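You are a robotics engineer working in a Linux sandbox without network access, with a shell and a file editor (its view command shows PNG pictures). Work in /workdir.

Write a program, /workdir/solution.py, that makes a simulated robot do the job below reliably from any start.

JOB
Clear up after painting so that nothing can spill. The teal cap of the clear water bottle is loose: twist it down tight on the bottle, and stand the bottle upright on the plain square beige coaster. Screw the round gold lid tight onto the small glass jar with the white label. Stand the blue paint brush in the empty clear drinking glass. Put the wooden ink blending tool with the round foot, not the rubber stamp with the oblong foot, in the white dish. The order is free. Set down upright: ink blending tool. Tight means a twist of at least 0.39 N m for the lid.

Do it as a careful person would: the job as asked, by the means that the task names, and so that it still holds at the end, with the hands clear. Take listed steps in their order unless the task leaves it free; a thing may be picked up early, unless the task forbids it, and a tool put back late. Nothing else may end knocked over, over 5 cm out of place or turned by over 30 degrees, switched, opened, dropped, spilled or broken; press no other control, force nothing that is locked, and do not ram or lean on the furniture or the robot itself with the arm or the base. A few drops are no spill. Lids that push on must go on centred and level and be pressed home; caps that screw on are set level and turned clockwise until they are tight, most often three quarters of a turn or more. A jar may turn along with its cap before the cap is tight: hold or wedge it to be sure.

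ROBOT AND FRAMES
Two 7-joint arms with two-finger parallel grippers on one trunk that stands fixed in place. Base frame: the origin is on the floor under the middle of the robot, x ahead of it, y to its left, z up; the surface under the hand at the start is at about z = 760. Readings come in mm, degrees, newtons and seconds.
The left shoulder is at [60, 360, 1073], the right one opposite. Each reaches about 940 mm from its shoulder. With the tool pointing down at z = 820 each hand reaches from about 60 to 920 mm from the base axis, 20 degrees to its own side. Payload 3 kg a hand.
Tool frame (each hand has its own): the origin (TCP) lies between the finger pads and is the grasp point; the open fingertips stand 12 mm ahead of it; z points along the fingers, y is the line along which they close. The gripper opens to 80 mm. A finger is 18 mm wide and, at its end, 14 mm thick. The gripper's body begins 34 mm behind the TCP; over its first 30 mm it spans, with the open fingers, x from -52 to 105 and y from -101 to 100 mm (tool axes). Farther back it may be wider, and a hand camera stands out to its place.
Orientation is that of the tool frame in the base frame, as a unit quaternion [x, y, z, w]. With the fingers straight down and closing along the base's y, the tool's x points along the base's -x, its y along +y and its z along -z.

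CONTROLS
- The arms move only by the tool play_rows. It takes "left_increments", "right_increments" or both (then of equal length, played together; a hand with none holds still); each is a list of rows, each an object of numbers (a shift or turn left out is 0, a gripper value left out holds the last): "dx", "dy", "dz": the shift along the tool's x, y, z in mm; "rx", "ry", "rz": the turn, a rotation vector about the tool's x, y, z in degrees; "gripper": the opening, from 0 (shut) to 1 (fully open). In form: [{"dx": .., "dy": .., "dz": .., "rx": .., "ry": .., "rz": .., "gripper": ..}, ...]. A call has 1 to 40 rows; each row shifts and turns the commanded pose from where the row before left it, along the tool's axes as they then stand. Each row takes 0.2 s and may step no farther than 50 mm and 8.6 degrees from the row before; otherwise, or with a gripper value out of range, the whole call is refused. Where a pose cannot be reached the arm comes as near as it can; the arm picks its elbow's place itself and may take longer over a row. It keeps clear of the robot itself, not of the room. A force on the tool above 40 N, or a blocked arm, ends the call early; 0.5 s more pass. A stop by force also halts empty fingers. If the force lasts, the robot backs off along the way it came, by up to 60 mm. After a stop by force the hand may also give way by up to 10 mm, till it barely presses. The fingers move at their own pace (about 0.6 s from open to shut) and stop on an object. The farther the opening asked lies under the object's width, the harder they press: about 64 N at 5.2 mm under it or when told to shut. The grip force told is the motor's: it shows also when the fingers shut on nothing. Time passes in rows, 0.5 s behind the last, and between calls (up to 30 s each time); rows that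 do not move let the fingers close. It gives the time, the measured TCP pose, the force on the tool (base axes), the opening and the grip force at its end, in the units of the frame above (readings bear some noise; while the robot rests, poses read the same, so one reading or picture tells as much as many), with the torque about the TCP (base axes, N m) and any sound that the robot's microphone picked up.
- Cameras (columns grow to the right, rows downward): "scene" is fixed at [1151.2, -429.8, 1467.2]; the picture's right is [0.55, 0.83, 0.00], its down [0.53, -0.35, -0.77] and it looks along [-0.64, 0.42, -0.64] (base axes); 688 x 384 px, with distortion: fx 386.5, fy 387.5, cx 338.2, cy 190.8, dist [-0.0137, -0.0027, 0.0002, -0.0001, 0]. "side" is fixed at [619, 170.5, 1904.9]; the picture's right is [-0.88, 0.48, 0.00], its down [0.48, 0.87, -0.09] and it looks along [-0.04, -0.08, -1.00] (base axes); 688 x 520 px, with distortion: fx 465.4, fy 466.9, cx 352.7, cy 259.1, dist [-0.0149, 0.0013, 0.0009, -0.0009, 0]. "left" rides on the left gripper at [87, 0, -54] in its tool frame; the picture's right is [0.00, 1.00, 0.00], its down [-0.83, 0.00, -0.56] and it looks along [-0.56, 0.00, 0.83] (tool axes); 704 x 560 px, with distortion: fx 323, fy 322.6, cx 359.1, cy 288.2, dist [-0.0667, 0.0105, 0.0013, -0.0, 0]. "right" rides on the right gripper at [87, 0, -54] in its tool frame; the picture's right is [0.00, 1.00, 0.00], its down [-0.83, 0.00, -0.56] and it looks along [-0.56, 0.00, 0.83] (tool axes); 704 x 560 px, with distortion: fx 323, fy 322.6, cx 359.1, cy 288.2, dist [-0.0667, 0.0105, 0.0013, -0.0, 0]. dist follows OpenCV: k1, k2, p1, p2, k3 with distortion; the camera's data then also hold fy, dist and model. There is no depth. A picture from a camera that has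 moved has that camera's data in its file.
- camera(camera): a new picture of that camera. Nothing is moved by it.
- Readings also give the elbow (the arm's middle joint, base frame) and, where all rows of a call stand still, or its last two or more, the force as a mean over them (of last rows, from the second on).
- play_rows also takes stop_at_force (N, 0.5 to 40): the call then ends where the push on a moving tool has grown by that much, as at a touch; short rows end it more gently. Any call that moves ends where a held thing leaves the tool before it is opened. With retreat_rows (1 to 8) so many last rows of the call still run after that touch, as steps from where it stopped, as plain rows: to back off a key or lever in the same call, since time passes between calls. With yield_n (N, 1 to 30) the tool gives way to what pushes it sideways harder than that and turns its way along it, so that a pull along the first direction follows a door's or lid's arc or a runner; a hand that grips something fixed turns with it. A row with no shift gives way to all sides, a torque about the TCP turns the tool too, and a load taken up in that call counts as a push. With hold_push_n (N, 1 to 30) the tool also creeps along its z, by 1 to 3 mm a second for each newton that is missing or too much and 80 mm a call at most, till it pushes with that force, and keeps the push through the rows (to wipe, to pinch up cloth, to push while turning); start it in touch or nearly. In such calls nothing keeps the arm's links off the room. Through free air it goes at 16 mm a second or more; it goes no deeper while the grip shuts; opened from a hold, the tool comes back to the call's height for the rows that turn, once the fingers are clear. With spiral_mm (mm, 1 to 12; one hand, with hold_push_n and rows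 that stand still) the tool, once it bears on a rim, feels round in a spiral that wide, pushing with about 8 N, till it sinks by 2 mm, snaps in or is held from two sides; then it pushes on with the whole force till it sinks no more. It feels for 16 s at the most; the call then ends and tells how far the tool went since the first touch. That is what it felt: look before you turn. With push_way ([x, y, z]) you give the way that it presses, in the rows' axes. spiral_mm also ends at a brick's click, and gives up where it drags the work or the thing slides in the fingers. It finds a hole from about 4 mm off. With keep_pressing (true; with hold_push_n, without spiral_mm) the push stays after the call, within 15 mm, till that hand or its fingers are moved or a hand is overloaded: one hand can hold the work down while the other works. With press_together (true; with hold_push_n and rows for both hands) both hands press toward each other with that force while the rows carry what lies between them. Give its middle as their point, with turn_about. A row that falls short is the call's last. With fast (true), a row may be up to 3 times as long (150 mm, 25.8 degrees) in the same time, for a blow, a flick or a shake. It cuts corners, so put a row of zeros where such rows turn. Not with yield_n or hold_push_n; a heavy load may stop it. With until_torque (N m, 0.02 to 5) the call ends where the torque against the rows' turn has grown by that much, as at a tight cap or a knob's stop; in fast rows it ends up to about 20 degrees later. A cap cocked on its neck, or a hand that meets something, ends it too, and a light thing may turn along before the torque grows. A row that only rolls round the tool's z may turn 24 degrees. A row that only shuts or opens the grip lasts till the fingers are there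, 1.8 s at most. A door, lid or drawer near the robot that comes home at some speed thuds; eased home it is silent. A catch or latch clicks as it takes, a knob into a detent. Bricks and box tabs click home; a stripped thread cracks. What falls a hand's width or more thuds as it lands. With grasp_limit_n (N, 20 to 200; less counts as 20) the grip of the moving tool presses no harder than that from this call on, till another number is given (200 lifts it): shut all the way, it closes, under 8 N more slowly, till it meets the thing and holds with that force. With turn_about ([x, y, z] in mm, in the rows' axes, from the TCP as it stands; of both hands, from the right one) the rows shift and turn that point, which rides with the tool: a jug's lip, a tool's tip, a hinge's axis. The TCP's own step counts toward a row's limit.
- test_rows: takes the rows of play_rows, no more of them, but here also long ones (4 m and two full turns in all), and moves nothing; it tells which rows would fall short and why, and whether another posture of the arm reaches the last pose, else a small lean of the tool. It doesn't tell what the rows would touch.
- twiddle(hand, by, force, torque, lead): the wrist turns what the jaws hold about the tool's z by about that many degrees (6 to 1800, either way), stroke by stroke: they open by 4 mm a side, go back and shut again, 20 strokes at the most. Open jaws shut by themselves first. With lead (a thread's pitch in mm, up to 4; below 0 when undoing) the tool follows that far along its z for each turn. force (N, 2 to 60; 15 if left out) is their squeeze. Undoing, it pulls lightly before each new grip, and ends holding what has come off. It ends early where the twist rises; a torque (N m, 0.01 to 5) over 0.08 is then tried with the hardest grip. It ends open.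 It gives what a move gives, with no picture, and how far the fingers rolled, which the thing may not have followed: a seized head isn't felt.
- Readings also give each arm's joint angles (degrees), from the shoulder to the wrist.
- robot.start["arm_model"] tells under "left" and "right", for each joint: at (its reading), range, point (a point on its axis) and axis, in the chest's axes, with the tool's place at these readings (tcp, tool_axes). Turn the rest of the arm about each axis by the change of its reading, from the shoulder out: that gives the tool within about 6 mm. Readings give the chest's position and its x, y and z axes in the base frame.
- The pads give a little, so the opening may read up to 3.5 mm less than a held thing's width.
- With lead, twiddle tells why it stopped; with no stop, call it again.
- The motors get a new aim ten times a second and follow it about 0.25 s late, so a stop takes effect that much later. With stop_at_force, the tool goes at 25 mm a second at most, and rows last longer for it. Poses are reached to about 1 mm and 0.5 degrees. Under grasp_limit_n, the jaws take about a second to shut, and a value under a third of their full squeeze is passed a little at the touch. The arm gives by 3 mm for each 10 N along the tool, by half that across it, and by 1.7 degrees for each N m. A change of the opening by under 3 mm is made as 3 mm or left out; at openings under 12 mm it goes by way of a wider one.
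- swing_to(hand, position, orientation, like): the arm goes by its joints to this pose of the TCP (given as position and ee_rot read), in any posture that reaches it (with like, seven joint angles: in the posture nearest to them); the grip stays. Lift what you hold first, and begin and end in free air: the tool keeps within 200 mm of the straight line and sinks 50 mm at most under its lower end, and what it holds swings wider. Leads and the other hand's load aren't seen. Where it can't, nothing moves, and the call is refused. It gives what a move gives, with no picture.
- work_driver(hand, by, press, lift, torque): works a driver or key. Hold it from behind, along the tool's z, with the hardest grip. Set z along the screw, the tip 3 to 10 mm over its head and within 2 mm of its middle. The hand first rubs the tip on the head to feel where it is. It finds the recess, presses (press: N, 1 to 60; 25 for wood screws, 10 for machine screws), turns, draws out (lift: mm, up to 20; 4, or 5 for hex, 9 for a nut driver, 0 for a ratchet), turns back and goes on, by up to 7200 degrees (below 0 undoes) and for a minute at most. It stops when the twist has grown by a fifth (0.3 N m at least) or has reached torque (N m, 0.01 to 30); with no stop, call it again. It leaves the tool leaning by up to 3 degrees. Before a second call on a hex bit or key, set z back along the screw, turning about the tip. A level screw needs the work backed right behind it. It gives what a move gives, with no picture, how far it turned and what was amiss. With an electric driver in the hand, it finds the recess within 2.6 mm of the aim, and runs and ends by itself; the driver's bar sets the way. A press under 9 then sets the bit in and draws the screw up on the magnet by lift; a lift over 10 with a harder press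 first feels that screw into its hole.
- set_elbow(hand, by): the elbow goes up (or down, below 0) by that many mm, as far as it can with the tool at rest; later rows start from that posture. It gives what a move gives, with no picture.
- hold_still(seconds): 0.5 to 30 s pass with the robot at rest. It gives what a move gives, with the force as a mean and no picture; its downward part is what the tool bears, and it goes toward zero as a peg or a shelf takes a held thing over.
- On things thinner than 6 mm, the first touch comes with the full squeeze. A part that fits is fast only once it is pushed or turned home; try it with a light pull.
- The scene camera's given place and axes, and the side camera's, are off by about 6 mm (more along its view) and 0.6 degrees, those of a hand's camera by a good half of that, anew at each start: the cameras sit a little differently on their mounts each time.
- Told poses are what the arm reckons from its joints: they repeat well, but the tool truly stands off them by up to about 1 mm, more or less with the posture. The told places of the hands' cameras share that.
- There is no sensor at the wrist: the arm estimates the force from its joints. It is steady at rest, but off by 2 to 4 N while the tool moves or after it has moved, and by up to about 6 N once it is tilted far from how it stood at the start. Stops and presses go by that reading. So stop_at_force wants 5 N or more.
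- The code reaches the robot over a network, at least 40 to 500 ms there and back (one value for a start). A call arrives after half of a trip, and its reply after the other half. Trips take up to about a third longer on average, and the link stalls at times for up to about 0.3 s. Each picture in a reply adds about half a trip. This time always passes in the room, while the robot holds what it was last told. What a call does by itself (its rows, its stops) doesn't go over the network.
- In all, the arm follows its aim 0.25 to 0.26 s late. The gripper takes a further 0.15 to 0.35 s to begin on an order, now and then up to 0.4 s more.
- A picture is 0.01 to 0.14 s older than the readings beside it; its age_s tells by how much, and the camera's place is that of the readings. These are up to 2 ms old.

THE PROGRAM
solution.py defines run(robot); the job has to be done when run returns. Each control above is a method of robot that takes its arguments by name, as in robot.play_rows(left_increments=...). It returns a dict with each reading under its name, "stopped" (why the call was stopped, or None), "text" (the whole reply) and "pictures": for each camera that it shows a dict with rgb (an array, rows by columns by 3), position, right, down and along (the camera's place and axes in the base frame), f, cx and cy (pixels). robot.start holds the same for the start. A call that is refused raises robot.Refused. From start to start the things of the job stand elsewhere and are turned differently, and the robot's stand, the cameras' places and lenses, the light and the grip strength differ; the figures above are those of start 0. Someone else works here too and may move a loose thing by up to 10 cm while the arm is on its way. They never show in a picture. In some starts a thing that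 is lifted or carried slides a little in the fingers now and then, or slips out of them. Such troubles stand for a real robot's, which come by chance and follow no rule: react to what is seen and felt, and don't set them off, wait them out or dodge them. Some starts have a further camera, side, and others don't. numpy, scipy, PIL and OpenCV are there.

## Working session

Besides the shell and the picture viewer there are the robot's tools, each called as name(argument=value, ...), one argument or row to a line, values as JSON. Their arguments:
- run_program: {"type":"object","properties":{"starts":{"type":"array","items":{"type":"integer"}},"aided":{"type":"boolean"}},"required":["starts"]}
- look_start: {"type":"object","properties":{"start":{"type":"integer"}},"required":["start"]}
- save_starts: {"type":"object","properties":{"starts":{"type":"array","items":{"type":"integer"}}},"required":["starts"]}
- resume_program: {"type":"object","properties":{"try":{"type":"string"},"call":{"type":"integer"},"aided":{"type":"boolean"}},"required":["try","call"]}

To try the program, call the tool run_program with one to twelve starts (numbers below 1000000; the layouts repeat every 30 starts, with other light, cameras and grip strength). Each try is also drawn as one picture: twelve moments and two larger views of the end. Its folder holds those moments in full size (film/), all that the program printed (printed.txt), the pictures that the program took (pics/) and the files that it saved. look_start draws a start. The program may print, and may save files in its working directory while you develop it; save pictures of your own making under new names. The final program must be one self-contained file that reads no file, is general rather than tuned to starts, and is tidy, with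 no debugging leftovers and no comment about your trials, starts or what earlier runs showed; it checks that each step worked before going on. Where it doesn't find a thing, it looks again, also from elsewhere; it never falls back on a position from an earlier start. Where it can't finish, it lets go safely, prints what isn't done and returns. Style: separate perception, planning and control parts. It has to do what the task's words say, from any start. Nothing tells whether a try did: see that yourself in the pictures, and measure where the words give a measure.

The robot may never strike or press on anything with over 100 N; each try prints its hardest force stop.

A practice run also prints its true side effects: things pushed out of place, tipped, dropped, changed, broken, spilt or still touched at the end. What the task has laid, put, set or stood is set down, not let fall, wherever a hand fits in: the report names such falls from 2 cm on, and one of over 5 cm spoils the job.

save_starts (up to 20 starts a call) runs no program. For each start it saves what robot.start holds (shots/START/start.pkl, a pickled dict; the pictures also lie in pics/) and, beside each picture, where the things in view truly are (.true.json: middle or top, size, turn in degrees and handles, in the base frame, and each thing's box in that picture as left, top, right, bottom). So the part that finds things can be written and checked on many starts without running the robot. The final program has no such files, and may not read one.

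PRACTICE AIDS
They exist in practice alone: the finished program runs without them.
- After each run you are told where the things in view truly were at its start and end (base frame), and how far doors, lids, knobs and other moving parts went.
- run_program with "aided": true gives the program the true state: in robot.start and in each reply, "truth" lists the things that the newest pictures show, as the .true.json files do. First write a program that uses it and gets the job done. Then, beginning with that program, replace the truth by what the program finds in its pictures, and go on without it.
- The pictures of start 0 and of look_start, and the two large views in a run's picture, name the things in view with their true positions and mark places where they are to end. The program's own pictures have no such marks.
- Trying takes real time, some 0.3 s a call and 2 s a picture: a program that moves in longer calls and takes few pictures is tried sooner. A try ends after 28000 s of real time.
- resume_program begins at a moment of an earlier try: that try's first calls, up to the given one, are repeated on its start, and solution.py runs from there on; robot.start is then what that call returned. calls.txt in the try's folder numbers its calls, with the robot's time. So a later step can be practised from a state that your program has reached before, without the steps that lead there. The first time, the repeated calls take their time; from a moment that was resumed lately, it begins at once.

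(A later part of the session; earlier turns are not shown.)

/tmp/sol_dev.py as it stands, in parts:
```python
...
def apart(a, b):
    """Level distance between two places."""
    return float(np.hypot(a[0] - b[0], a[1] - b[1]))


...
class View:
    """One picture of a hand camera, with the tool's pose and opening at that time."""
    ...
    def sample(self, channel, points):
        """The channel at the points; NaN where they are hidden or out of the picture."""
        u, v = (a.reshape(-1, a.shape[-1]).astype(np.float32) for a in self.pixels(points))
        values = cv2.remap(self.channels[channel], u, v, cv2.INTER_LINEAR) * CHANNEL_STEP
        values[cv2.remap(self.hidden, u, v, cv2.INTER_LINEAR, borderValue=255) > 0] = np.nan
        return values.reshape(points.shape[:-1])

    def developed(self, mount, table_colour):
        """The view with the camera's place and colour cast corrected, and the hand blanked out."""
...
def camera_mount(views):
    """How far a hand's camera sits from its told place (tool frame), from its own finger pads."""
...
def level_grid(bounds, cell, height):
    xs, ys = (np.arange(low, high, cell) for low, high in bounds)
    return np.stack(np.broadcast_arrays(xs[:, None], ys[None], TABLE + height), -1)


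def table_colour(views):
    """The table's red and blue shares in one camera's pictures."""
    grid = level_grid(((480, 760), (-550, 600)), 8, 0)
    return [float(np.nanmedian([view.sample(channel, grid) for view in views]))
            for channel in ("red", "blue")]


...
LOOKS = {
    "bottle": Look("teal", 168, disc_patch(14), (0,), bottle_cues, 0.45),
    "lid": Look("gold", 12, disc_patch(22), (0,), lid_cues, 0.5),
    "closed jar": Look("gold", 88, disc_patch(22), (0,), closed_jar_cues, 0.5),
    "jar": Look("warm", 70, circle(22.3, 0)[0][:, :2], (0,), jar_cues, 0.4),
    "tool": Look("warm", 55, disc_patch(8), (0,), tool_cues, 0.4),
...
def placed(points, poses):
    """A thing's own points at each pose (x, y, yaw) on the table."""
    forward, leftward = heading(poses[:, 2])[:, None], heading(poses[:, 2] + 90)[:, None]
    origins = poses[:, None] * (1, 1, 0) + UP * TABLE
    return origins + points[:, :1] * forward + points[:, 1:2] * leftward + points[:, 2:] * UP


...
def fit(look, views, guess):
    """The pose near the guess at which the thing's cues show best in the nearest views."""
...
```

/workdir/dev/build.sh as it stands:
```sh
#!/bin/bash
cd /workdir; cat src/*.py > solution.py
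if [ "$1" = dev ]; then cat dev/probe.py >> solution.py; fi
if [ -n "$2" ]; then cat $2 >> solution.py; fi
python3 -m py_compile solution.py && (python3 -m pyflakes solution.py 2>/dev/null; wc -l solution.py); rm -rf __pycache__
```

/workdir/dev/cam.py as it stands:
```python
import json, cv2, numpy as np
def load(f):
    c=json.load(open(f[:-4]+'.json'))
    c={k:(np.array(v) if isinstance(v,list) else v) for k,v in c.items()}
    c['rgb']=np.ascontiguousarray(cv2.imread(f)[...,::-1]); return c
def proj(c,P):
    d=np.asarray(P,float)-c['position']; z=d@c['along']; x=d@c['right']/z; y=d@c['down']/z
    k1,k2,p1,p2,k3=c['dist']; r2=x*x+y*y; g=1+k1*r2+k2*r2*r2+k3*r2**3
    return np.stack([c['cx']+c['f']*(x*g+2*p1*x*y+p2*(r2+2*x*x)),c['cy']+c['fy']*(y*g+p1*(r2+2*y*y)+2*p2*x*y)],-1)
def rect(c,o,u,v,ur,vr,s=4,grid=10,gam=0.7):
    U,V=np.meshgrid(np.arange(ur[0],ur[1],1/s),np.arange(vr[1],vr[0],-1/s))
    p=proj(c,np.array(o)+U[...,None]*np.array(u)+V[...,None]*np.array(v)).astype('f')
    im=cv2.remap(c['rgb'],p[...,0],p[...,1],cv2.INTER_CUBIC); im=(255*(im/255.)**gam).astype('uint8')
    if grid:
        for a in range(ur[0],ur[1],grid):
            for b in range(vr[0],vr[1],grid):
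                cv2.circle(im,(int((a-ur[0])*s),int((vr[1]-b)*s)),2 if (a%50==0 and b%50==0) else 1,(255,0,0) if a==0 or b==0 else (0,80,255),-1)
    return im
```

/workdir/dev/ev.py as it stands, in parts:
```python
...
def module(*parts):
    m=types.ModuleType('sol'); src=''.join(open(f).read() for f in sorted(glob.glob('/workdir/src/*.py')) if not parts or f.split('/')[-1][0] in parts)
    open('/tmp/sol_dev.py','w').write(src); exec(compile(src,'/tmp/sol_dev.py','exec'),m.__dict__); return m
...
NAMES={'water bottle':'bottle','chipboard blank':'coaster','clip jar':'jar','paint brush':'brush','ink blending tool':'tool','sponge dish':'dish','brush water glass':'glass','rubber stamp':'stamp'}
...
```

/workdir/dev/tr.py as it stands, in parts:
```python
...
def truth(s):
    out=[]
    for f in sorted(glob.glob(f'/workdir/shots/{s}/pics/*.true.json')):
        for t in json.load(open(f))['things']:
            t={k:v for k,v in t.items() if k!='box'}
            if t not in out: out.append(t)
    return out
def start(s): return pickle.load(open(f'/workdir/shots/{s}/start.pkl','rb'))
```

save_starts(
  starts=[1000,1001,1002,1003,1004,1005,1006,1007,1008,1009,1010,1011,1012,1013,1014,1015,1016,1017,1018,1019],
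)

```text
shots/1000: start.pkl, pics/000_scene.true.json, pics/000_right.true.json, pics/000_left.true.json, pics/000_side.true.json
shots/1001: start.pkl, pics/000_scene.true.json, pics/000_right.true.json, pics/000_left.true.json, pics/000_side.true.json
shots/1002: start.pkl, pics/000_scene.true.json, pics/000_right.true.json, pics/000_left.true.json, pics/000_side.true.json
shots/1003: start.pkl, pics/000_scene.true.json, pics/000_right.true.json, pics/000_left.true.json, pics/000_side.true.json
shots/1004: start.pkl, pics/000_scene.true.json, pics/000_right.true.json, pics/000_left.true.json, pics/000_side.true.json
shots/1005: start.pkl, pics/000_scene.true.json, pics/000_right.true.json, pics/000_left.true.json, pics/000_side.true.json
shots/1006: start.pkl, pics/000_scene.true.json, pics/000_right.true.json, pics/000_left.true.json, pics/000_side.true.json
shots/1007: start.pkl, pics/000_scene.true.json, pics/000_right.true.json, pics/000_left.true.json, pics/000_side.true.json
shots/1008: start.pkl, pics/000_scene.true.json, pics/000_right.true.json, pics/000_left.true.json, pics/000_side.true.json
shots/1009: start.pkl, pics/000_scene.true.json, pics/000_right.true.json, pics/000_left.true.json, pics/000_side.true.json
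shots/1010: start.pkl, pics/000_scene.true.json, pics/000_right.true.json, pics/000_left.true.json, pics/000_side.true.json
shots/1011: start.pkl, pics/000_scene.true.json, pics/000_right.true.json, pics/000_left.true.json, pics/000_side.true.json
shots/1012: start.pkl, pics/000_scene.true.json, pics/000_right.true.json, pics/000_left.true.json, pics/000_side.true.json
shots/1013: start.pkl, pics/000_scene.true.json, pics/000_right.true.json, pics/000_left.true.json, pics/000_side.true.json
shots/1014: start.pkl, pics/000_scene.true.json, pics/000_right.true.json, pics/000_left.true.json, pics/000_side.true.json
shots/1015: start.pkl, pics/000_scene.true.json, pics/000_right.true.json, pics/000_left.true.json, pics/000_side.true.json
shots/1016: start.pkl, pics/000_scene.true.json, pics/000_right.true.json, pics/000_left.true.json, pics/000_side.true.json
shots/1017: start.pkl, pics/000_scene.true.json, pics/000_right.true.json, pics/000_left.true.json, pics/000_side.true.json
shots/1018: start.pkl, pics/000_scene.true.json, pics/000_right.true.json, pics/000_left.true.json, pics/000_side.true.json
shots/1019: start.pkl, pics/000_scene.true.json, pics/000_right.true.json, pics/000_left.true.json, pics/000_side.true.json
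```

save_starts(
  starts=[1020,1021,1022,1023,1024,1025,1026,1027,1028,1029,1030,1031,1032,1033,1034,1035,1036,1037,1038,1039],
)

```text
shots/1020: start.pkl, pics/000_scene.true.json, pics/000_right.true.json, pics/000_left.true.json, pics/000_side.true.json
shots/1021: start.pkl, pics/000_scene.true.json, pics/000_right.true.json, pics/000_left.true.json, pics/000_side.true.json
shots/1022: start.pkl, pics/000_scene.true.json, pics/000_right.true.json, pics/000_left.true.json, pics/000_side.true.json
shots/1023: start.pkl, pics/000_scene.true.json, pics/000_right.true.json, pics/000_left.true.json, pics/000_side.true.json
shots/1024: start.pkl, pics/000_scene.true.json, pics/000_right.true.json, pics/000_left.true.json, pics/000_side.true.json
shots/1025: start.pkl, pics/000_scene.true.json, pics/000_right.true.json, pics/000_left.true.json, pics/000_side.true.json
shots/1026: start.pkl, pics/000_scene.true.json, pics/000_right.true.json, pics/000_left.true.json, pics/000_side.true.json
shots/1027: start.pkl, pics/000_scene.true.json, pics/000_right.true.json, pics/000_left.true.json, pics/000_side.true.json
shots/1028: start.pkl, pics/000_scene.true.json, pics/000_right.true.json, pics/000_left.true.json, pics/000_side.true.json
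shots/1029: start.pkl, pics/000_scene.true.json, pics/000_right.true.json, pics/000_left.true.json, pics/000_side.true.json
shots/1030: start.pkl, pics/000_scene.true.json, pics/000_right.true.json, pics/000_left.true.json, pics/000_side.true.json
shots/1031: start.pkl, pics/000_scene.true.json, pics/000_right.true.json, pics/000_left.true.json, pics/000_side.true.json
shots/1032: start.pkl, pics/000_scene.true.json, pics/000_right.true.json, pics/000_left.true.json, pics/000_side.true.json
shots/1033: start.pkl, pics/000_scene.true.json, pics/000_right.true.json, pics/000_left.true.json, pics/000_side.true.json
shots/1034: start.pkl, pics/000_scene.true.json, pics/000_right.true.json, pics/000_left.true.json, pics/000_side.true.json
shots/1035: start.pkl, pics/000_scene.true.json, pics/000_right.true.json, pics/000_left.true.json, pics/000_side.true.json
shots/1036: start.pkl, pics/000_scene.true.json, pics/000_right.true.json, pics/000_left.true.json, pics/000_side.true.json
shots/1037: start.pkl, pics/000_scene.true.json, pics/000_right.true.json, pics/000_left.true.json, pics/000_side.true.json
shots/1038: start.pkl, pics/000_scene.true.json, pics/000_right.true.json, pics/000_left.true.json, pics/000_side.true.json
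shots/1039: start.pkl, pics/000_scene.true.json, pics/000_right.true.json, pics/000_left.true.json, pics/000_side.true.json
```

save_starts(
  starts=[1040,1041,1042,1043,1044,1045,1046,1047,1048,1049,1050,1051,1052,1053,1054,1055,1056,1057,1058,1059],
)

```text
shots/1040: start.pkl, pics/000_scene.true.json, pics/000_right.true.json, pics/000_left.true.json, pics/000_side.true.json
shots/1041: start.pkl, pics/000_scene.true.json, pics/000_right.true.json, pics/000_left.true.json, pics/000_side.true.json
shots/1042: start.pkl, pics/000_scene.true.json, pics/000_right.true.json, pics/000_left.true.json, pics/000_side.true.json
shots/1043: start.pkl, pics/000_scene.true.json, pics/000_right.true.json, pics/000_left.true.json, pics/000_side.true.json
shots/1044: start.pkl, pics/000_scene.true.json, pics/000_right.true.json, pics/000_left.true.json, pics/000_side.true.json
shots/1045: start.pkl, pics/000_scene.true.json, pics/000_right.true.json, pics/000_left.true.json, pics/000_side.true.json
shots/1046: start.pkl, pics/000_scene.true.json, pics/000_right.true.json, pics/000_left.true.json, pics/000_side.true.json
shots/1047: start.pkl, pics/000_scene.true.json, pics/000_right.true.json, pics/000_left.true.json, pics/000_side.true.json
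shots/1048: start.pkl, pics/000_scene.true.json, pics/000_right.true.json, pics/000_left.true.json, pics/000_side.true.json
shots/1049: start.pkl, pics/000_scene.true.json, pics/000_right.true.json, pics/000_left.true.json, pics/000_side.true.json
shots/1050: start.pkl, pics/000_scene.true.json, pics/000_right.true.json, pics/000_left.true.json, pics/000_side.true.json
shots/1051: start.pkl, pics/000_scene.true.json, pics/000_right.true.json, pics/000_left.true.json, pics/000_side.true.json
shots/1052: start.pkl, pics/000_scene.true.json, pics/000_right.true.json, pics/000_left.true.json, pics/000_side.true.json
shots/1053: start.pkl, pics/000_scene.true.json, pics/000_right.true.json, pics/000_left.true.json, pics/000_side.true.json
shots/1054: start.pkl, pics/000_scene.true.json, pics/000_right.true.json, pics/000_left.true.json, pics/000_side.true.json
shots/1055: start.pkl, pics/000_scene.true.json, pics/000_right.true.json, pics/000_left.true.json, pics/000_side.true.json
shots/1056: start.pkl, pics/000_scene.true.json, pics/000_right.true.json, pics/000_left.true.json, pics/000_side.true.json
shots/1057: start.pkl, pics/000_scene.true.json, pics/000_right.true.json, pics/000_left.true.json, pics/000_side.true.json
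shots/1058: start.pkl, pics/000_scene.true.json, pics/000_right.true.json, pics/000_left.true.json, pics/000_side.true.json
shots/1059: start.pkl, pics/000_scene.true.json, pics/000_right.true.json, pics/000_left.true.json, pics/000_side.true.json
```

save_starts(
  starts=[1060,1061,1062,1063,1064,1065,1066,1067,1068,1069,1070,1071,1072,1073,1074,1075,1076,1077,1078,1079],
)

```text
shots/1060: start.pkl, pics/000_scene.true.json, pics/000_right.true.json, pics/000_left.true.json, pics/000_side.true.json
shots/1061: start.pkl, pics/000_scene.true.json, pics/000_right.true.json, pics/000_left.true.json, pics/000_side.true.json
shots/1062: start.pkl, pics/000_scene.true.json, pics/000_right.true.json, pics/000_left.true.json, pics/000_side.true.json
shots/1063: start.pkl, pics/000_scene.true.json, pics/000_right.true.json, pics/000_left.true.json, pics/000_side.true.json
shots/1064: start.pkl, pics/000_scene.true.json, pics/000_right.true.json, pics/000_left.true.json, pics/000_side.true.json
shots/1065: start.pkl, pics/000_scene.true.json, pics/000_right.true.json, pics/000_left.true.json, pics/000_side.true.json
shots/1066: start.pkl, pics/000_scene.true.json, pics/000_right.true.json, pics/000_left.true.json, pics/000_side.true.json
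shots/1067: start.pkl, pics/000_scene.true.json, pics/000_right.true.json, pics/000_left.true.json, pics/000_side.true.json
shots/1068: start.pkl, pics/000_scene.true.json, pics/000_right.true.json, pics/000_left.true.json, pics/000_side.true.json
shots/1069: start.pkl, pics/000_scene.true.json, pics/000_right.true.json, pics/000_left.true.json, pics/000_side.true.json
shots/1070: start.pkl, pics/000_scene.true.json, pics/000_right.true.json, pics/000_left.true.json, pics/000_side.true.json
shots/1071: start.pkl, pics/000_scene.true.json, pics/000_right.true.json, pics/000_left.true.json, pics/000_side.true.json
shots/1072: start.pkl, pics/000_scene.true.json, pics/000_right.true.json, pics/000_left.true.json, pics/000_side.true.json
shots/1073: start.pkl, pics/000_scene.true.json, pics/000_right.true.json, pics/000_left.true.json, pics/000_side.true.json
shots/1074: start.pkl, pics/000_scene.true.json, pics/000_right.true.json, pics/000_left.true.json, pics/000_side.true.json
shots/1075: start.pkl, pics/000_scene.true.json, pics/000_right.true.json, pics/000_left.true.json, pics/000_side.true.json
shots/1076: start.pkl, pics/000_scene.true.json, pics/000_right.true.json, pics/000_left.true.json, pics/000_side.true.json
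shots/1077: start.pkl, pics/000_scene.true.json, pics/000_right.true.json, pics/000_left.true.json, pics/000_side.true.json
shots/1078: start.pkl, pics/000_scene.true.json, pics/000_right.true.json, pics/000_left.true.json, pics/000_side.true.json
shots/1079: start.pkl, pics/000_scene.true.json, pics/000_right.true.json, pics/000_left.true.json, pics/000_side.true.json
```

save_starts(
  starts=[1080,1081,1082,1083,1084,1085,1086,1087,1088,1089,1090,1091,1092,1093,1094,1095,1096,1097,1098,1099],
)

```text
shots/1080: start.pkl, pics/000_scene.true.json, pics/000_right.true.json, pics/000_left.true.json, pics/000_side.true.json
shots/1081: start.pkl, pics/000_scene.true.json, pics/000_right.true.json, pics/000_left.true.json, pics/000_side.true.json
shots/1082: start.pkl, pics/000_scene.true.json, pics/000_right.true.json, pics/000_left.true.json, pics/000_side.true.json
shots/1083: start.pkl, pics/000_scene.true.json, pics/000_right.true.json, pics/000_left.true.json, pics/000_side.true.json
shots/1084: start.pkl, pics/000_scene.true.json, pics/000_right.true.json, pics/000_left.true.json, pics/000_side.true.json
shots/1085: start.pkl, pics/000_scene.true.json, pics/000_right.true.json, pics/000_left.true.json, pics/000_side.true.json
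shots/1086: start.pkl, pics/000_scene.true.json, pics/000_right.true.json, pics/000_left.true.json, pics/000_side.true.json
shots/1087: start.pkl, pics/000_scene.true.json, pics/000_right.true.json, pics/000_left.true.json, pics/000_side.true.json
shots/1088: start.pkl, pics/000_scene.true.json, pics/000_right.true.json, pics/000_left.true.json, pics/000_side.true.json
shots/1089: start.pkl, pics/000_scene.true.json, pics/000_right.true.json, pics/000_left.true.json, pics/000_side.true.json
shots/1090: start.pkl, pics/000_scene.true.json, pics/000_right.true.json, pics/000_left.true.json, pics/000_side.true.json
shots/1091: start.pkl, pics/000_scene.true.json, pics/000_right.true.json, pics/000_left.true.json, pics/000_side.true.json
shots/1092: start.pkl, pics/000_scene.true.json, pics/000_right.true.json, pics/000_left.true.json, pics/000_side.true.json
shots/1093: start.pkl, pics/000_scene.true.json, pics/000_right.true.json, pics/000_left.true.json, pics/000_side.true.json
shots/1094: start.pkl, pics/000_scene.true.json, pics/000_right.true.json, pics/000_left.true.json, pics/000_side.true.json
shots/1095: start.pkl, pics/000_scene.true.json, pics/000_right.true.json, pics/000_left.true.json, pics/000_side.true.json
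shots/1096: start.pkl, pics/000_scene.true.json, pics/000_right.true.json, pics/000_left.true.json, pics/000_side.true.json
shots/1097: start.pkl, pics/000_scene.true.json, pics/000_right.true.json, pics/000_left.true.json, pics/000_side.true.json
shots/1098: start.pkl, pics/000_scene.true.json, pics/000_right.true.json, pics/000_left.true.json, pics/000_side.true.json
shots/1099: start.pkl, pics/000_scene.true.json, pics/000_right.true.json, pics/000_left.true.json, pics/000_side.true.json
```

```bash
cd /workdir && cat > dev/li.py <<'E'
"""lighting tails from start pictures"""
import sys; sys.path.insert(0,'/workdir/dev')
from ev import *
import cv2,pickle; cv2.setNumThreads(1)
from scipy.spatial.transform import Rotation
S=module('a','b'); res=[]
for s in map(int,sys.argv[2:]):
    st=start(s); T={}
    for t in truth(s):
        n=NAMES.get(t['name'])
        if t['name']=='lid' and t['size'][0]>40: n='lid'
        if n: T[n]=(t['centre'][0],t['centre'][1],t['yaw']+180*(n=='brush'))
    r=dict(s=s,cam={},k={}); V=[]
    for h in S.HANDS:
        v=S.View(h,st['pictures'][h],np.array(st[h+'_position'],float),Rotation.from_quat(st[h+'_ee_rot']).as_matrix(),st[h+'_opening'])
        m=S.camera_mount([v]); c=S.table_colour([v]); d=v.developed(m,c); V.append(d)
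        grid=S.level_grid(((480,740),(-550,600)),8,0); L=d.sample('light',grid); b=d.sample('bare',grid)
        g=st['pictures'][h]['rgb'].astype(np.float32).mean(-1); hp=g-cv2.GaussianBlur(g,(0,0),1.5)
        r['cam'][h]=dict(light=float(np.exp(np.nanmedian(L))-5),hi=float(np.exp(np.nanpercentile(L,90))-5),red=c[0],blue=c[1],bare=float(np.nanmean(b)),mount=float(np.abs(m).max()),noise=float(np.median(np.abs(hp[g>50]))))
    for k,t in T.items():
        look=S.LOOKS[k]; pts=S.placed(np.pad(look.patch*1.3,((0,0),(0,1)))+S.UP*look.height,np.array([t]))
        W=[v for v in V if np.isfinite(v.sample('light',pts)).all() and S.apart(v.eye,t)<300]
        if W:
            f=S.fit(look,W,t); r['k'][k]=(f.score/(1 if len(W)>1 else 1),S.apart(f,t),len(W))
    res.append(r)
pickle.dump(res,open(sys.argv[1],'wb'))
E
(python3 dev/li.py /tmp/l1.pkl $(seq 1000 1049) >/tmp/o1 2>&1 & python3 dev/li.py /tmp/l2.pkl $(seq 1050 1099) > /tmp/o2 2>&1; wait); cat /tmp/o1 /tmp/o2 | tail; cat > dev/li2.py <<'E'
import pickle,numpy as np
R=pickle.load(open('/tmp/l1.pkl','rb'))+pickle.load(open('/tmp/l2.pkl','rb'))
for q in ('light','hi','red','blue','bare','mount','noise'):
    A=sorted((c[q],'%d%s'%(r['s'],h[0])) for r in R for h,c in r['cam'].items())
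    print(q,' '.join('%s:%.2f'%(b,a) for a,b in A[:3]),'| %.2f |'%A[len(A)//2][0],' '.join('%s:%.2f'%(b,a) for a,b in A[-3:]))
for k in sorted({k for r in R for k in r['k']}):
    A=sorted((r['k'][k][0],r['k'][k][1],r['s']) for r in R if k in r['k'])
    print(k,len(A),' '.join('%d:%.2f'%(c,a) for a,b,c in A[:6]),'| med %.2f | err'%A[len(A)//2][0],' '.join('%d:%.1f'%(c,b) for a,b,c in sorted(A,key=lambda a:-a[1])[:3]))
E
python3 dev/li2.py
```

```text
light 1058l:48.05 1076r:56.85 1016r:58.15 | 79.00 | 1080r:105.20 1097l:114.05 1050r:116.10
hi 1058l:60.83 1076r:71.38 1081r:71.85 | 99.08 | 1050r:133.16 1097l:138.42 1048l:142.04
red 1087r:-0.01 1022r:0.02 1038r:0.02 | 0.11 | 1053l:0.21 1018l:0.22 1000r:0.24
blue 1053l:-0.55 1086l:-0.53 1025r:-0.53 | -0.41 | 1090r:-0.28 1090l:-0.28 1044r:-0.27
bare 1057l:0.66 1048l:0.67 1065l:0.68 | 0.80 | 1081r:0.91 1089r:0.91 1051r:0.92
mount 1067l:0.62 1031r:0.69 1057r:0.75 | 3.50 | 1042l:9.19 1063r:10.50 1060r:11.06
noise 1007r:0.48 1018l:0.49 1091r:0.50 | 0.91 | 1020l:1.79 1078r:1.85 1092r:1.86
bottle 71 1007:0.71 1030:0.79 1015:0.79 1095:0.79 1094:0.79 1053:0.80 | med 0.90 | err 1067:5.8 1038:4.9 1087:4.4
brush 68 1003:0.74 1015:0.74 1037:0.76 1048:0.78 1025:0.78 1093:0.79 | med 0.89 | err 1045:6.1 1001:4.7 1091:4.5
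coaster 83 1069:0.80 1049:0.81 1099:0.81 1001:0.81 1068:0.81 1013:0.82 | med 0.89 | err 1038:5.5 1011:5.2 1067:4.8
dish 56 1050:0.53 1000:0.55 1030:0.57 1098:0.58 1080:0.59 1001:0.59 | med 0.69 | err 1011:7.3 1040:5.7 1066:5.2
glass 87 1027:0.30 1057:0.36 1087:0.38 1035:0.45 1032:0.46 1044:0.48 | med 0.86 | err 1038:4.9 1011:4.2 1048:4.0
jar 83 1034:0.64 1062:0.73 1061:0.75 1044:0.76 1049:0.77 1006:0.79 | med 0.89 | err 1041:4.8 1085:4.7 1091:3.8
lid 99 1055:0.80 1074:0.80 1080:0.81 1025:0.83 1090:0.84 1017:0.85 | med 0.89 | err 1045:4.4 1012:4.2 1034:4.2
stamp 7 1024:0.46 1022:0.55 1045:0.56 1075:0.58 1035:0.59 1083:0.59 | med 0.58 | err 1022:5.5 1045:4.9 1083:2.8
tool 85 1082:0.47 1000:0.58 1008:0.62 1030:0.69 1017:0.75 1074:0.76 | med 0.85 | err 1087:5.0 1067:4.0 1084:3.8
```

```bash
cd /workdir && dev/build.sh dev
```

```text
1753 solution.py
```

run_program(
  starts=[1058,1050,1097,1027,1082,1060,1063,1011,1038,1053],
  aided=true,
)

```text
start 1058: the program ran to its end; ended at 486 s after 208 calls; force stops 0; side effects: none; picture: runs/029_start1058/film.png
truly, at the start (base frame, mm): water bottle middle [676.0, -107.0, 844.0], turned 22.0 degrees; chipboard blank middle [537.0, 150.0, 762.0], turned 178.0 degrees; clip jar middle [575.0, 13.0, 804.0], turned 29.0 degrees; paint brush middle [621.0, -404.0, 764.0], turned -96.0 degrees; water jar top [647.0, 288.0, 769.0], turned -171.0 degrees; ink blending tool middle [437.0, -175.0, 795.0], turned 170.0 degrees; sponge dish middle [489.0, 294.0, 776.0], turned 174.0 degrees; lid middle [676.0, -107.0, 926.0], turned 22.0 degrees; brush water glass middle [647.0, 288.0, 810.0], turned -171.0 degrees; lid middle [520.0, -220.0, 767.0], turned -90.0 degrees; ink pad lid middle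 [740.0, 220.0, 776.0], turned -90.0 degrees; ink pad middle [740.0, 220.0, 768.0], turned -90.0 degrees; ink pad lid middle [740.0, 110.0, 776.0], turned -90.0 degrees; sponge middle [695.0, 395.0, 776.0]; ink pad middle [740.0, 110.0, 768.0], turned -90.0 degrees; washi tape roll middle [750.0, -470.0, 767.0], turned -90.0 degrees
truly, at the end (base frame, mm): water bottle middle [538.0, 151.0, 848.0], turned 15.0 degrees; chipboard blank middle [537.0, 150.0, 762.0], turned 177.0 degrees; clip jar middle [574.0, 15.0, 804.0], turned 27.0 degrees; paint brush middle [671.0, 295.0, 856.0], turned -167.0 degrees; water jar top [647.0, 288.0, 769.0], turned -171.0 degrees; ink blending tool middle [487.0, 293.0, 799.0], turned 170.0 degrees; sponge dish middle [489.0, 294.0, 776.0], turned 173.0 degrees; lid middle [574.0, 15.0, 844.0], turned 119.0 degrees; lid middle [538.0, 151.0, 927.0], turned 105.0 degrees; label print button middle [812.0, 490.0, 822.0], slid to -0.0 (shut 0.0, open 2.0); sponge middle [695.0, 395.0, 776.0]; rubber stamp middle [740.0, 10.0, 792.0], turned -90.0 degrees; brush water glass middle [647.0, 288.0, 810.0], turned -171.0 degrees; spray bottle trigger middle [975.0, 527.0, 985.0], turned to -0.0 degrees (shut 0.0, open 20.0); ink pad lid middle [740.0, 110.0, 776.0], turned -90.0 degrees; label printer middle [818.0, 490.0, 790.0], turned -90.0 degrees
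truly, parts that move: label print button slides from 0 (shut) to 2 (open) mm: -0 at the start, -0 to -0 on the way, -0 at the end; spray bottle trigger turns from 0 (shut) to 20 (open) degrees: -0 at the start, -0 to -0 on the way, -0 at the end; stapler arm turns from 0 (shut) to 9 (open) degrees: -0 at the start, -0 to -0 on the way, -0 at the end; hutch drawer slides from 0 (shut) to 164 (open) mm: 0 at the start, 0 to 0 on the way, 0 at the end
The cap of the bottle took a twist of 0.96 N m.
The cap of the closed jar took a twist of 0.96 N m.
The job is done.

start 1050: the program ran to its end; ended at 547 s after 228 calls; force stops 0; side effects: none; picture: runs/029_start1050/film.png
truly, at the start (base frame, mm): water bottle middle [543.0, 130.0, 844.0], turned -130.0 degrees; chipboard blank middle [557.0, 229.0, 762.0], turned -167.0 degrees; clip jar middle [673.0, -335.0, 804.0], turned -154.0 degrees; paint brush middle [755.0, -207.0, 764.0], turned 87.0 degrees; water jar top [694.0, 133.0, 769.0], turned 64.0 degrees; ink blending tool middle [744.0, 13.0, 795.0], turned -13.0 degrees; sponge dish middle [619.0, 448.0, 776.0], turned -143.0 degrees; lid middle [543.0, 130.0, 926.0], turned -130.0 degrees; brush water glass middle [694.0, 133.0, 810.0], turned 64.0 degrees; ink pad lid middle [840.0, 220.0, 776.0], turned -90.0 degrees; lid middle [620.0, -220.0, 767.0], turned -90.0 degrees; ink pad lid middle [840.0, 110.0, 776.0], turned -90.0 degrees; ink pad middle [840.0, 220.0, 768.0], turned -90.0 degrees; ink pad middle [840.0, 110.0, 768.0], turned -90.0 degrees; sponge middle [795.0, 395.0, 776.0]; rubber stamp middle [840.0, 10.0, 792.0], turned -90.0 degrees
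truly, at the end (base frame, mm): water bottle middle [558.0, 227.0, 848.0], turned -136.0 degrees; chipboard blank middle [557.0, 229.0, 762.0], turned -167.0 degrees; clip jar middle [674.0, -333.0, 804.0], turned -165.0 degrees; paint brush middle [711.0, 151.0, 857.0], turned -130.0 degrees; water jar top [694.0, 133.0, 769.0], turned 64.0 degrees; ink blending tool middle [618.0, 448.0, 799.0], turned -13.0 degrees; sponge dish middle [619.0, 448.0, 776.0], turned -143.0 degrees; lid middle [558.0, 227.0, 927.0], turned -46.0 degrees; brush water glass middle [694.0, 133.0, 810.0], turned 64.0 degrees; sponge middle [795.0, 395.0, 776.0]; lid middle [674.0, -333.0, 844.0], turned 80.0 degrees; rubber stamp middle [840.0, 10.0, 792.0], turned -90.0 degrees; label print button middle [912.0, 490.0, 822.0], slid to -0.0 (shut 0.0, open 2.0); ink pad lid middle [840.0, 110.0, 776.0], turned -90.0 degrees; ink pad middle [840.0, 110.0, 768.0], turned -90.0 degrees
truly, parts that move: label print button slides from 0 (shut) to 2 (open) mm: -0 at the start, -0 to -0 on the way, -0 at the end; stapler arm turns from 0 (shut) to 9 (open) degrees: -0 at the start, -0 to -0 on the way, -0 at the end
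The cap of the bottle took a twist of 1.21 N m.
The cap of the closed jar took a twist of 0.89 N m.
The job is done.

start 1097: the program ran to its end; ended at 517 s after 222 calls; force stops 0; side effects: none; picture: runs/029_start1097/film.png
truly, at the start (base frame, mm): water bottle middle [666.0, 12.0, 844.0], turned -124.0 degrees; chipboard blank middle [604.0, 125.0, 762.0], turned 10.0 degrees; clip jar middle [666.0, -354.0, 804.0], turned 48.0 degrees; paint brush middle [603.0, -115.0, 764.0], turned 5.0 degrees; water jar top [493.0, 238.0, 769.0], turned 166.0 degrees; ink blending tool middle [557.0, -12.0, 795.0], turned -180.0 degrees; sponge dish middle [527.0, 392.0, 776.0], turned -108.0 degrees; lid middle [666.0, 12.0, 926.0], turned -124.0 degrees; brush water glass middle [493.0, 238.0, 810.0], turned 166.0 degrees; ink pad lid middle [790.0, 220.0, 776.0], turned -90.0 degrees; lid middle [570.0, -220.0, 767.0], turned -90.0 degrees; ink pad middle [790.0, 220.0, 768.0], turned -90.0 degrees; ink pad lid middle [790.0, 110.0, 776.0], turned -90.0 degrees; sponge middle [745.0, 395.0, 776.0]; ink pad middle [790.0, 110.0, 768.0], turned -90.0 degrees; rubber stamp middle [790.0, 10.0, 792.0], turned -90.0 degrees
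truly, at the end (base frame, mm): water bottle middle [606.0, 122.0, 848.0], turned -129.0 degrees; chipboard blank middle [604.0, 125.0, 762.0], turned 10.0 degrees; clip jar middle [668.0, -353.0, 804.0], turned 35.0 degrees; paint brush middle [484.0, 261.0, 856.0], turned -68.0 degrees; water jar top [493.0, 238.0, 769.0], turned 166.0 degrees; ink blending tool middle [525.0, 391.0, 799.0], turned -175.0 degrees; sponge dish middle [527.0, 392.0, 776.0], turned -108.0 degrees; lid middle [606.0, 122.0, 927.0], turned -39.0 degrees; sponge middle [745.0, 395.0, 776.0]; rubber stamp middle [790.0, 10.0, 792.0], turned -90.0 degrees; label print button middle [862.0, 490.0, 822.0], slid to -0.0 (shut 0.0, open 2.0); ink pad lid middle [790.0, 110.0, 776.0], turned -90.0 degrees; brush water glass middle [493.0, 238.0, 810.0], turned 166.0 degrees; ink pad middle [790.0, 110.0, 768.0], turned -90.0 degrees; lid middle [668.0, -353.0, 844.0], turned 69.0 degrees; spray bottle trigger middle [1025.0, 527.0, 985.0], turned to -0.0 degrees (shut 0.0, open 20.0)
truly, parts that move: label print button slides from 0 (shut) to 2 (open) mm: -0 at the start, -0 to -0 on the way, -0 at the end; spray bottle trigger turns from 0 (shut) to 20 (open) degrees: -0 at the start, -0 to -0 on the way, -0 at the end; top desk drawer slides from 0 (shut) to 400 (open) mm: 0 at the start, 0 to 0 on the way, 0 at the end; hutch drawer slides from 0 (shut) to 164 (open) mm: 0 at the start, 0 to 0 on the way, 0 at the end
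The cap of the bottle took a twist of 0.74 N m.
The cap of the closed jar took a twist of 0.67 N m.
The job is done.

start 1027: the program ran to its end; ended at 487 s after 199 calls; force stops 0; side effects: none; picture: runs/029_start1027/film.png
truly, at the start (base frame, mm): water bottle middle [530.0, 82.0, 844.0], turned -173.0 degrees; chipboard blank middle [483.0, 318.0, 762.0], turned -57.0 degrees; clip jar middle [583.0, -26.0, 804.0], turned -151.0 degrees; paint brush middle [555.0, -300.0, 764.0], turned -55.0 degrees; water jar top [653.0, 225.0, 769.0], turned -102.0 degrees; ink blending tool middle [423.0, 13.0, 795.0], turned -12.0 degrees; sponge dish middle [506.0, 489.0, 776.0], turned -40.0 degrees; lid middle [530.0, 82.0, 926.0], turned -173.0 degrees; lid middle [520.0, -170.0, 767.0], turned -90.0 degrees; brush water glass middle [653.0, 225.0, 810.0], turned -102.0 degrees; ink pad lid middle [740.0, 270.0, 776.0], turned -90.0 degrees; sponge middle [695.0, 445.0, 776.0]; ink pad middle [740.0, 270.0, 768.0], turned -90.0 degrees; rubber stamp middle [740.0, 60.0, 792.0], turned -90.0 degrees; ink pad lid middle [740.0, 160.0, 776.0], turned -90.0 degrees; ink pad middle [740.0, 160.0, 768.0], turned -90.0 degrees
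truly, at the end (base frame, mm): water bottle middle [483.0, 318.0, 848.0], turned -179.0 degrees; chipboard blank middle [483.0, 318.0, 762.0], turned -57.0 degrees; clip jar middle [585.0, -24.0, 804.0], turned -151.0 degrees; paint brush middle [648.0, 200.0, 856.0], turned 85.0 degrees; water jar top [653.0, 225.0, 769.0], turned -102.0 degrees; ink blending tool middle [505.0, 490.0, 799.0], turned -13.0 degrees; sponge dish middle [506.0, 489.0, 776.0], turned -39.0 degrees; lid middle [585.0, -24.0, 844.0], turned 85.0 degrees; lid middle [483.0, 318.0, 927.0], turned -89.0 degrees; sponge middle [695.0, 445.0, 776.0]; label print button middle [812.0, 540.0, 822.0], slid to -0.0 (shut 0.0, open 2.0); rubber stamp middle [740.0, 60.0, 792.0], turned -90.0 degrees; spray bottle trigger middle [975.0, 577.0, 985.0], turned to -0.0 degrees (shut 0.0, open 20.0); brush water glass middle [653.0, 225.0, 810.0], turned -102.0 degrees; label printer middle [818.0, 540.0, 790.0], turned -90.0 degrees; chipboard divider middle [815.0, -84.0, 761.0], turned -88.0 degrees
truly, parts that move: label print button slides from 0 (shut) to 2 (open) mm: -0 at the start, -0 to -0 on the way, -0 at the end; spray bottle trigger turns from 0 (shut) to 20 (open) degrees: -0 at the start, -0 to -0 on the way, -0 at the end; top desk drawer slides from 0 (shut) to 400 (open) mm: 0 at the start, 0 to 0 on the way, 0 at the end
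The cap of the bottle took a twist of 1.18 N m.
The cap of the closed jar took a twist of 1.02 N m.
The job is done.

start 1082: the program ran to its end; ended at 552 s after 228 calls; force stops 0; side effects: none; picture: runs/029_start1082/film.png
truly, at the start (base frame, mm): water bottle middle [676.0, -165.0, 844.0], turned 106.0 degrees; chipboard blank middle [494.0, 129.0, 762.0], turned 119.0 degrees; clip jar middle [547.0, -2.0, 804.0], turned -123.0 degrees; paint brush middle [651.0, -356.0, 764.0], turned -47.0 degrees; water jar top [602.0, 123.0, 769.0], turned -74.0 degrees; ink blending tool middle [513.0, -213.0, 795.0], turned 2.0 degrees; sponge dish middle [552.0, 339.0, 776.0], turned 65.0 degrees; brush water glass middle [602.0, 123.0, 810.0], turned -74.0 degrees; lid middle [676.0, -165.0, 926.0], turned 106.0 degrees; lid middle [570.0, -220.0, 767.0], turned -90.0 degrees; ink pad lid middle [790.0, 110.0, 776.0], turned -90.0 degrees; ink pad lid middle [790.0, 220.0, 776.0], turned -90.0 degrees; ink pad middle [790.0, 110.0, 768.0], turned -90.0 degrees
truly, at the end (base frame, mm): water bottle middle [495.0, 129.0, 848.0], turned 104.0 degrees; chipboard blank middle [494.0, 129.0, 762.0], turned 119.0 degrees; clip jar middle [548.0, -1.0, 804.0], turned -135.0 degrees; paint brush middle [596.0, 147.0, 857.0], turned -76.0 degrees; water jar top [602.0, 123.0, 769.0], turned -74.0 degrees; ink blending tool middle [550.0, 339.0, 799.0], turned 3.0 degrees; sponge dish middle [552.0, 339.0, 776.0], turned 65.0 degrees; lid middle [495.0, 129.0, 927.0], turned -166.0 degrees; lid middle [548.0, -1.0, 844.0], turned 126.0 degrees; brush water glass middle [602.0, 123.0, 810.0], turned -74.0 degrees; sponge middle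 [745.0, 395.0, 776.0]; label print button middle [862.0, 490.0, 822.0], slid to -0.0 (shut 0.0, open 2.0); rubber stamp middle [790.0, 10.0, 792.0], turned -90.0 degrees; ink pad lid middle [790.0, 110.0, 776.0], turned -90.0 degrees; ink pad middle [790.0, 110.0, 768.0], turned -90.0 degrees; label printer middle [868.0, 490.0, 790.0], turned -90.0 degrees
truly, parts that move: label print button slides from 0 (shut) to 2 (open) mm: -0 at the start, -0 to -0 on the way, -0 at the end; top desk drawer slides from 0 (shut) to 400 (open) mm: 0 at the start, 0 to 0 on the way, 0 at the end; stapler arm turns from 0 (shut) to 9 (open) degrees: -0 at the start, -0 to -0 on the way, -0 at the end
The cap of the bottle took a twist of 1.05 N m.
The cap of the closed jar took a twist of 0.98 N m.
The job is done.

start 1060: the program ran to its end; ended at 485 s after 226 calls; force stops 0; side effects: none; picture: runs/029_start1060/film.png
truly, at the start (base frame, mm): water bottle middle [611.0, 36.0, 844.0], turned -141.0 degrees; chipboard blank middle [498.0, 118.0, 762.0], turned 94.0 degrees; clip jar middle [477.0, -56.0, 804.0], turned 7.0 degrees; paint brush middle [664.0, -266.0, 764.0], turned -30.0 degrees; water jar top [576.0, 276.0, 769.0], turned -151.0 degrees; ink blending tool middle [710.0, -28.0, 795.0], turned -46.0 degrees; sponge dish middle [597.0, 522.0, 776.0], turned 178.0 degrees; lid middle [611.0, 36.0, 926.0], turned -141.0 degrees; brush water glass middle [576.0, 276.0, 810.0], turned -151.0 degrees; lid middle [570.0, -170.0, 767.0], turned -90.0 degrees; ink pad lid middle [790.0, 270.0, 776.0], turned -90.0 degrees; ink pad middle [790.0, 270.0, 768.0], turned -90.0 degrees
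truly, at the end (base frame, mm): water bottle middle [501.0, 116.0, 848.0], turned -155.0 degrees; chipboard blank middle [498.0, 118.0, 762.0], turned 94.0 degrees; clip jar middle [478.0, -53.0, 804.0], turned 1.0 degrees; paint brush middle [601.0, 279.0, 857.0], turned -168.0 degrees; water jar top [576.0, 276.0, 769.0], turned -151.0 degrees; ink blending tool middle [595.0, 522.0, 799.0], turned -51.0 degrees; sponge dish middle [597.0, 522.0, 776.0], turned 178.0 degrees; lid middle [501.0, 116.0, 927.0], turned -65.0 degrees; lid middle [478.0, -53.0, 844.0], turned 45.0 degrees; sponge middle [745.0, 445.0, 776.0]; brush water glass middle [576.0, 276.0, 810.0], turned -151.0 degrees; label print button middle [862.0, 540.0, 822.0], slid to -0.0 (shut 0.0, open 2.0); rubber stamp middle [790.0, 60.0, 792.0], turned -90.0 degrees; ink pad lid middle [790.0, 270.0, 776.0], turned -90.0 degrees; label printer middle [868.0, 540.0, 790.0], turned -90.0 degrees; ink pad lid middle [790.0, 160.0, 776.0], turned -90.0 degrees
truly, parts that move: label print button slides from 0 (shut) to 2 (open) mm: -0 at the start, -0 to -0 on the way, -0 at the end; stapler arm turns from 0 (shut) to 9 (open) degrees: -0 at the start, -0 to -0 on the way, -0 at the end
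The cap of the bottle took a twist of 0.89 N m.
The cap of the closed jar took a twist of 0.99 N m.
The job is done.

start 1063: the program ran to its end; ended at 587 s after 254 calls; force stops 0; side effects: none; picture: runs/029_start1063/film.png
truly, at the start (base frame, mm): water bottle middle [714.0, -182.0, 844.0], turned 7.0 degrees; chipboard blank middle [623.0, -62.0, 762.0], turned -52.0 degrees; clip jar middle [510.0, -36.0, 804.0], turned -156.0 degrees; paint brush middle [699.0, -384.0, 764.0], turned -33.0 degrees; water jar top [601.0, 42.0, 769.0], turned -2.0 degrees; ink blending tool middle [738.0, -42.0, 795.0], turned -63.0 degrees; sponge dish middle [546.0, 369.0, 776.0], turned 54.0 degrees; lid middle [714.0, -182.0, 926.0], turned 7.0 degrees; brush water glass middle [601.0, 42.0, 810.0], turned -2.0 degrees; ink pad lid middle [790.0, 170.0, 776.0], turned -90.0 degrees; lid middle [570.0, -270.0, 767.0], turned -90.0 degrees; ink pad middle [790.0, 170.0, 768.0], turned -90.0 degrees; ink pad lid middle [790.0, 60.0, 776.0], turned -90.0 degrees; ink pad middle [790.0, 60.0, 768.0], turned -90.0 degrees; sponge middle [745.0, 345.0, 776.0]; rubber stamp middle [790.0, -40.0, 792.0], turned -90.0 degrees
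truly, at the end (base frame, mm): water bottle middle [624.0, -61.0, 848.0], turned -3.0 degrees; chipboard blank middle [623.0, -62.0, 762.0], turned -52.0 degrees; clip jar middle [513.0, -35.0, 804.0], turned -166.0 degrees; paint brush middle [608.0, 18.0, 857.0], turned 106.0 degrees; water jar top [601.0, 42.0, 769.0], turned -2.0 degrees; ink blending tool middle [546.0, 369.0, 799.0], turned -63.0 degrees; sponge dish middle [546.0, 369.0, 776.0], turned 54.0 degrees; lid middle [624.0, -61.0, 927.0], turned 87.0 degrees; lid middle [513.0, -35.0, 844.0], turned 16.0 degrees; brush water glass middle [601.0, 42.0, 810.0], turned -2.0 degrees; rubber stamp middle [790.0, -40.0, 792.0], turned -90.0 degrees; label print button middle [862.0, 440.0, 822.0], slid to -0.0 (shut 0.0, open 2.0); sponge middle [745.0, 345.0, 776.0]; ink pad lid middle [790.0, 60.0, 776.0], turned -90.0 degrees; ink pad middle [790.0, 60.0, 768.0], turned -90.0 degrees; label printer middle [868.0, 440.0, 790.0], turned -90.0 degrees
truly, parts that move: label print button slides from 0 (shut) to 2 (open) mm: -0 at the start, -0 to -0 on the way, -0 at the end; stapler arm turns from 0 (shut) to 9 (open) degrees: -0 at the start, -0 to -0 on the way, -0 at the end; hutch drawer slides from 0 (shut) to 164 (open) mm: 0 at the start, 0 to 0 on the way, 0 at the end
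The cap of the bottle took a twist of 0.97 N m.
The cap of the closed jar took a twist of 1.04 N m.
The job is done.

start 1011: the program ran to its end; ended at 565 s after 237 calls; force stops 0; side effects: none; picture: runs/029_start1011/film.png
truly, at the start (base frame, mm): water bottle middle [719.0, 61.0, 844.0], turned 171.0 degrees; chipboard blank middle [593.0, 65.0, 762.0], turned 106.0 degrees; clip jar middle [633.0, -48.0, 804.0], turned 155.0 degrees; paint brush middle [611.0, -329.0, 764.0], turned 46.0 degrees; water jar top [662.0, 184.0, 769.0], turned 24.0 degrees; ink blending tool middle [665.0, -170.0, 795.0], turned -9.0 degrees; sponge dish middle [603.0, 412.0, 776.0], turned -49.0 degrees; lid middle [570.0, -170.0, 767.0], turned -90.0 degrees; lid middle [719.0, 61.0, 926.0], turned 171.0 degrees; brush water glass middle [662.0, 184.0, 810.0], turned 24.0 degrees; ink pad lid middle [790.0, 270.0, 776.0], turned -90.0 degrees
truly, at the end (base frame, mm): water bottle middle [594.0, 65.0, 848.0], turned 165.0 degrees; chipboard blank middle [593.0, 65.0, 762.0], turned 106.0 degrees; clip jar middle [636.0, -49.0, 804.0], turned 152.0 degrees; paint brush middle [685.0, 174.0, 857.0], turned 160.0 degrees; water jar top [662.0, 184.0, 769.0], turned 24.0 degrees; ink blending tool middle [601.0, 412.0, 799.0], turned -9.0 degrees; sponge dish middle [603.0, 412.0, 776.0], turned -49.0 degrees; lid middle [594.0, 65.0, 927.0], turned -105.0 degrees; lid middle [636.0, -49.0, 844.0], turned 143.0 degrees; sponge middle [745.0, 445.0, 776.0]; label print button middle [862.0, 540.0, 822.0], slid to -0.0 (shut 0.0, open 2.0); rubber stamp middle [790.0, 60.0, 792.0], turned -90.0 degrees; brush water glass middle [662.0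, 184.0, 810.0], turned 24.0 degrees; ink pad lid middle [790.0, 270.0, 776.0], turned -90.0 degrees; ink pad lid middle [790.0, 160.0, 776.0], turned -90.0 degrees; label printer middle [868.0, 540.0, 790.0], turned -90.0 degrees
truly, parts that move: label print button slides from 0 (shut) to 2 (open) mm: -0 at the start, -0 to -0 on the way, -0 at the end
The cap of the bottle took a twist of 1.04 N m.
The cap of the closed jar took a twist of 0.97 N m.
The job is done.

start 1038: the program ran to its end; ended at 457 s after 201 calls; force stops 0; side effects: none; picture: runs/029_start1038/film.png
truly, at the start (base frame, mm): water bottle middle [584.0, 66.0, 844.0], turned 23.0 degrees; chipboard blank middle [636.0, 238.0, 762.0], turned -167.0 degrees; clip jar middle [491.0, -264.0, 804.0], turned 118.0 degrees; paint brush middle [662.0, -89.0, 764.0], turned 13.0 degrees; water jar top [585.0, 387.0, 769.0], turned -41.0 degrees; ink blending tool middle [589.0, -3.0, 795.0], turned -8.0 degrees; sponge dish middle [549.0, 564.0, 776.0], turned 122.0 degrees; lid middle [584.0, 66.0, 926.0], turned 23.0 degrees; brush water glass middle [585.0, 387.0, 810.0], turned -41.0 degrees; lid middle [570.0, -170.0, 767.0], turned -90.0 degrees; ink pad lid middle [790.0, 270.0, 776.0], turned -90.0 degrees; ink pad middle [790.0, 270.0, 768.0], turned -90.0 degrees; sponge middle [745.0, 445.0, 776.0]; ink pad lid middle [790.0, 160.0, 776.0], turned -90.0 degrees; ink pad middle [790.0, 160.0, 768.0], turned -90.0 degrees
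truly, at the end (base frame, mm): water bottle middle [637.0, 237.0, 848.0], turned 18.0 degrees; chipboard blank middle [636.0, 238.0, 762.0], turned -167.0 degrees; clip jar middle [494.0, -262.0, 804.0], turned 109.0 degrees; paint brush middle [573.0, 365.0, 857.0], turned 66.0 degrees; water jar top [585.0, 387.0, 769.0], turned -41.0 degrees; ink blending tool middle [550.0, 562.0, 799.0], turned -12.0 degrees; sponge dish middle [549.0, 564.0, 776.0], turned 122.0 degrees; lid middle [637.0, 237.0, 927.0], turned 109.0 degrees; brush water glass middle [585.0, 387.0, 810.0], turned -41.0 degrees; sponge middle [745.0, 445.0, 776.0]; lid middle [494.0, -262.0, 844.0], turned 165.0 degrees; label print button middle [862.0, 540.0, 822.0], slid to -0.0 (shut 0.0, open 2.0); rubber stamp middle [790.0, 60.0, 792.0], turned -90.0 degrees; ink pad lid middle [790.0, 270.0, 776.0], turned -90.0 degrees; label printer middle [868.0, 540.0, 790.0], turned -90.0 degrees; ink pad lid middle [790.0, 160.0, 776.0], turned -90.0 degrees
truly, parts that move: label print button slides from 0 (shut) to 2 (open) mm: -0 at the start, -0 to -0 on the way, -0 at the end; top desk drawer slides from 0 (shut) to 400 (open) mm: 0 at the start, 0 to 0 on the way, 0 at the end
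The cap of the bottle took a twist of 0.88 N m.
The cap of the closed jar took a twist of 1.21 N m.
The job is done.

start 1053: the program ran to its end; ended at 489 s after 207 calls; force stops 0; side effects: none; picture: runs/029_start1053/film.png
truly, at the start (base frame, mm): water bottle middle [641.0, -21.0, 844.0], turned -68.0 degrees; chipboard blank middle [451.0, 62.0, 762.0], turned 26.0 degrees; clip jar middle [612.0, -242.0, 804.0], turned -101.0 degrees; paint brush middle [728.0, -113.0, 764.0], turned 176.0 degrees; water jar top [597.0, 91.0, 769.0], turned 36.0 degrees; ink blending tool middle [565.0, -153.0, 795.0], turned -84.0 degrees; sponge dish middle [543.0, 246.0, 776.0], turned -39.0 degrees; lid middle [641.0, -21.0, 926.0], turned -68.0 degrees; brush water glass middle [597.0, 91.0, 810.0], turned 36.0 degrees; lid middle [520.0, -270.0, 767.0], turned -90.0 degrees; ink pad lid middle [740.0, 170.0, 776.0], turned -90.0 degrees; ink pad lid middle [740.0, 60.0, 776.0], turned -90.0 degrees; ink pad middle [740.0, 170.0, 768.0], turned -90.0 degrees; ink pad middle [740.0, 60.0, 768.0], turned -90.0 degrees; rubber stamp middle [740.0, -40.0, 792.0], turned -90.0 degrees; sponge middle [695.0, 345.0, 776.0]
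truly, at the end (base frame, mm): water bottle middle [452.0, 60.0, 848.0], turned -88.0 degrees; chipboard blank middle [451.0, 62.0, 762.0], turned 26.0 degrees; clip jar middle [615.0, -240.0, 804.0], turned -111.0 degrees; paint brush middle [607.0, 68.0, 857.0], turned 118.0 degrees; water jar top [597.0, 91.0, 769.0], turned 36.0 degrees; ink blending tool middle [542.0, 246.0, 799.0], turned -85.0 degrees; sponge dish middle [543.0, 246.0, 776.0], turned -39.0 degrees; lid middle [452.0, 60.0, 927.0], turned 10.0 degrees; lid middle [615.0, -240.0, 844.0], turned 101.0 degrees; brush water glass middle [597.0, 91.0, 810.0], turned 36.0 degrees; label print button middle [812.0, 440.0, 822.0], slid to -0.0 (shut 0.0, open 2.0); rubber stamp middle [740.0, -40.0, 792.0], turned -90.0 degrees; spray bottle trigger middle [975.0, 476.0, 985.0], turned to -0.0 degrees (shut 0.0, open 20.0); sponge middle [695.0, 345.0, 776.0]; ink pad lid middle [740.0, 60.0, 776.0], turned -90.0 degrees; ink pad middle [740.0, 60.0, 768.0], turned -90.0 degrees
truly, parts that move: label print button slides from 0 (shut) to 2 (open) mm: -0 at the start, -0 to -0 on the way, -0 at the end; spray bottle trigger turns from 0 (shut) to 20 (open) degrees: -0 at the start, -0 to -0 on the way, -0 at the end; stapler arm turns from 0 (shut) to 9 (open) degrees: -0 at the start, -0 to -0 on the way, -0 at the end
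The cap of the bottle took a twist of 0.97 N m.
The cap of the closed jar took a twist of 1.17 N m.
The job is done.
```

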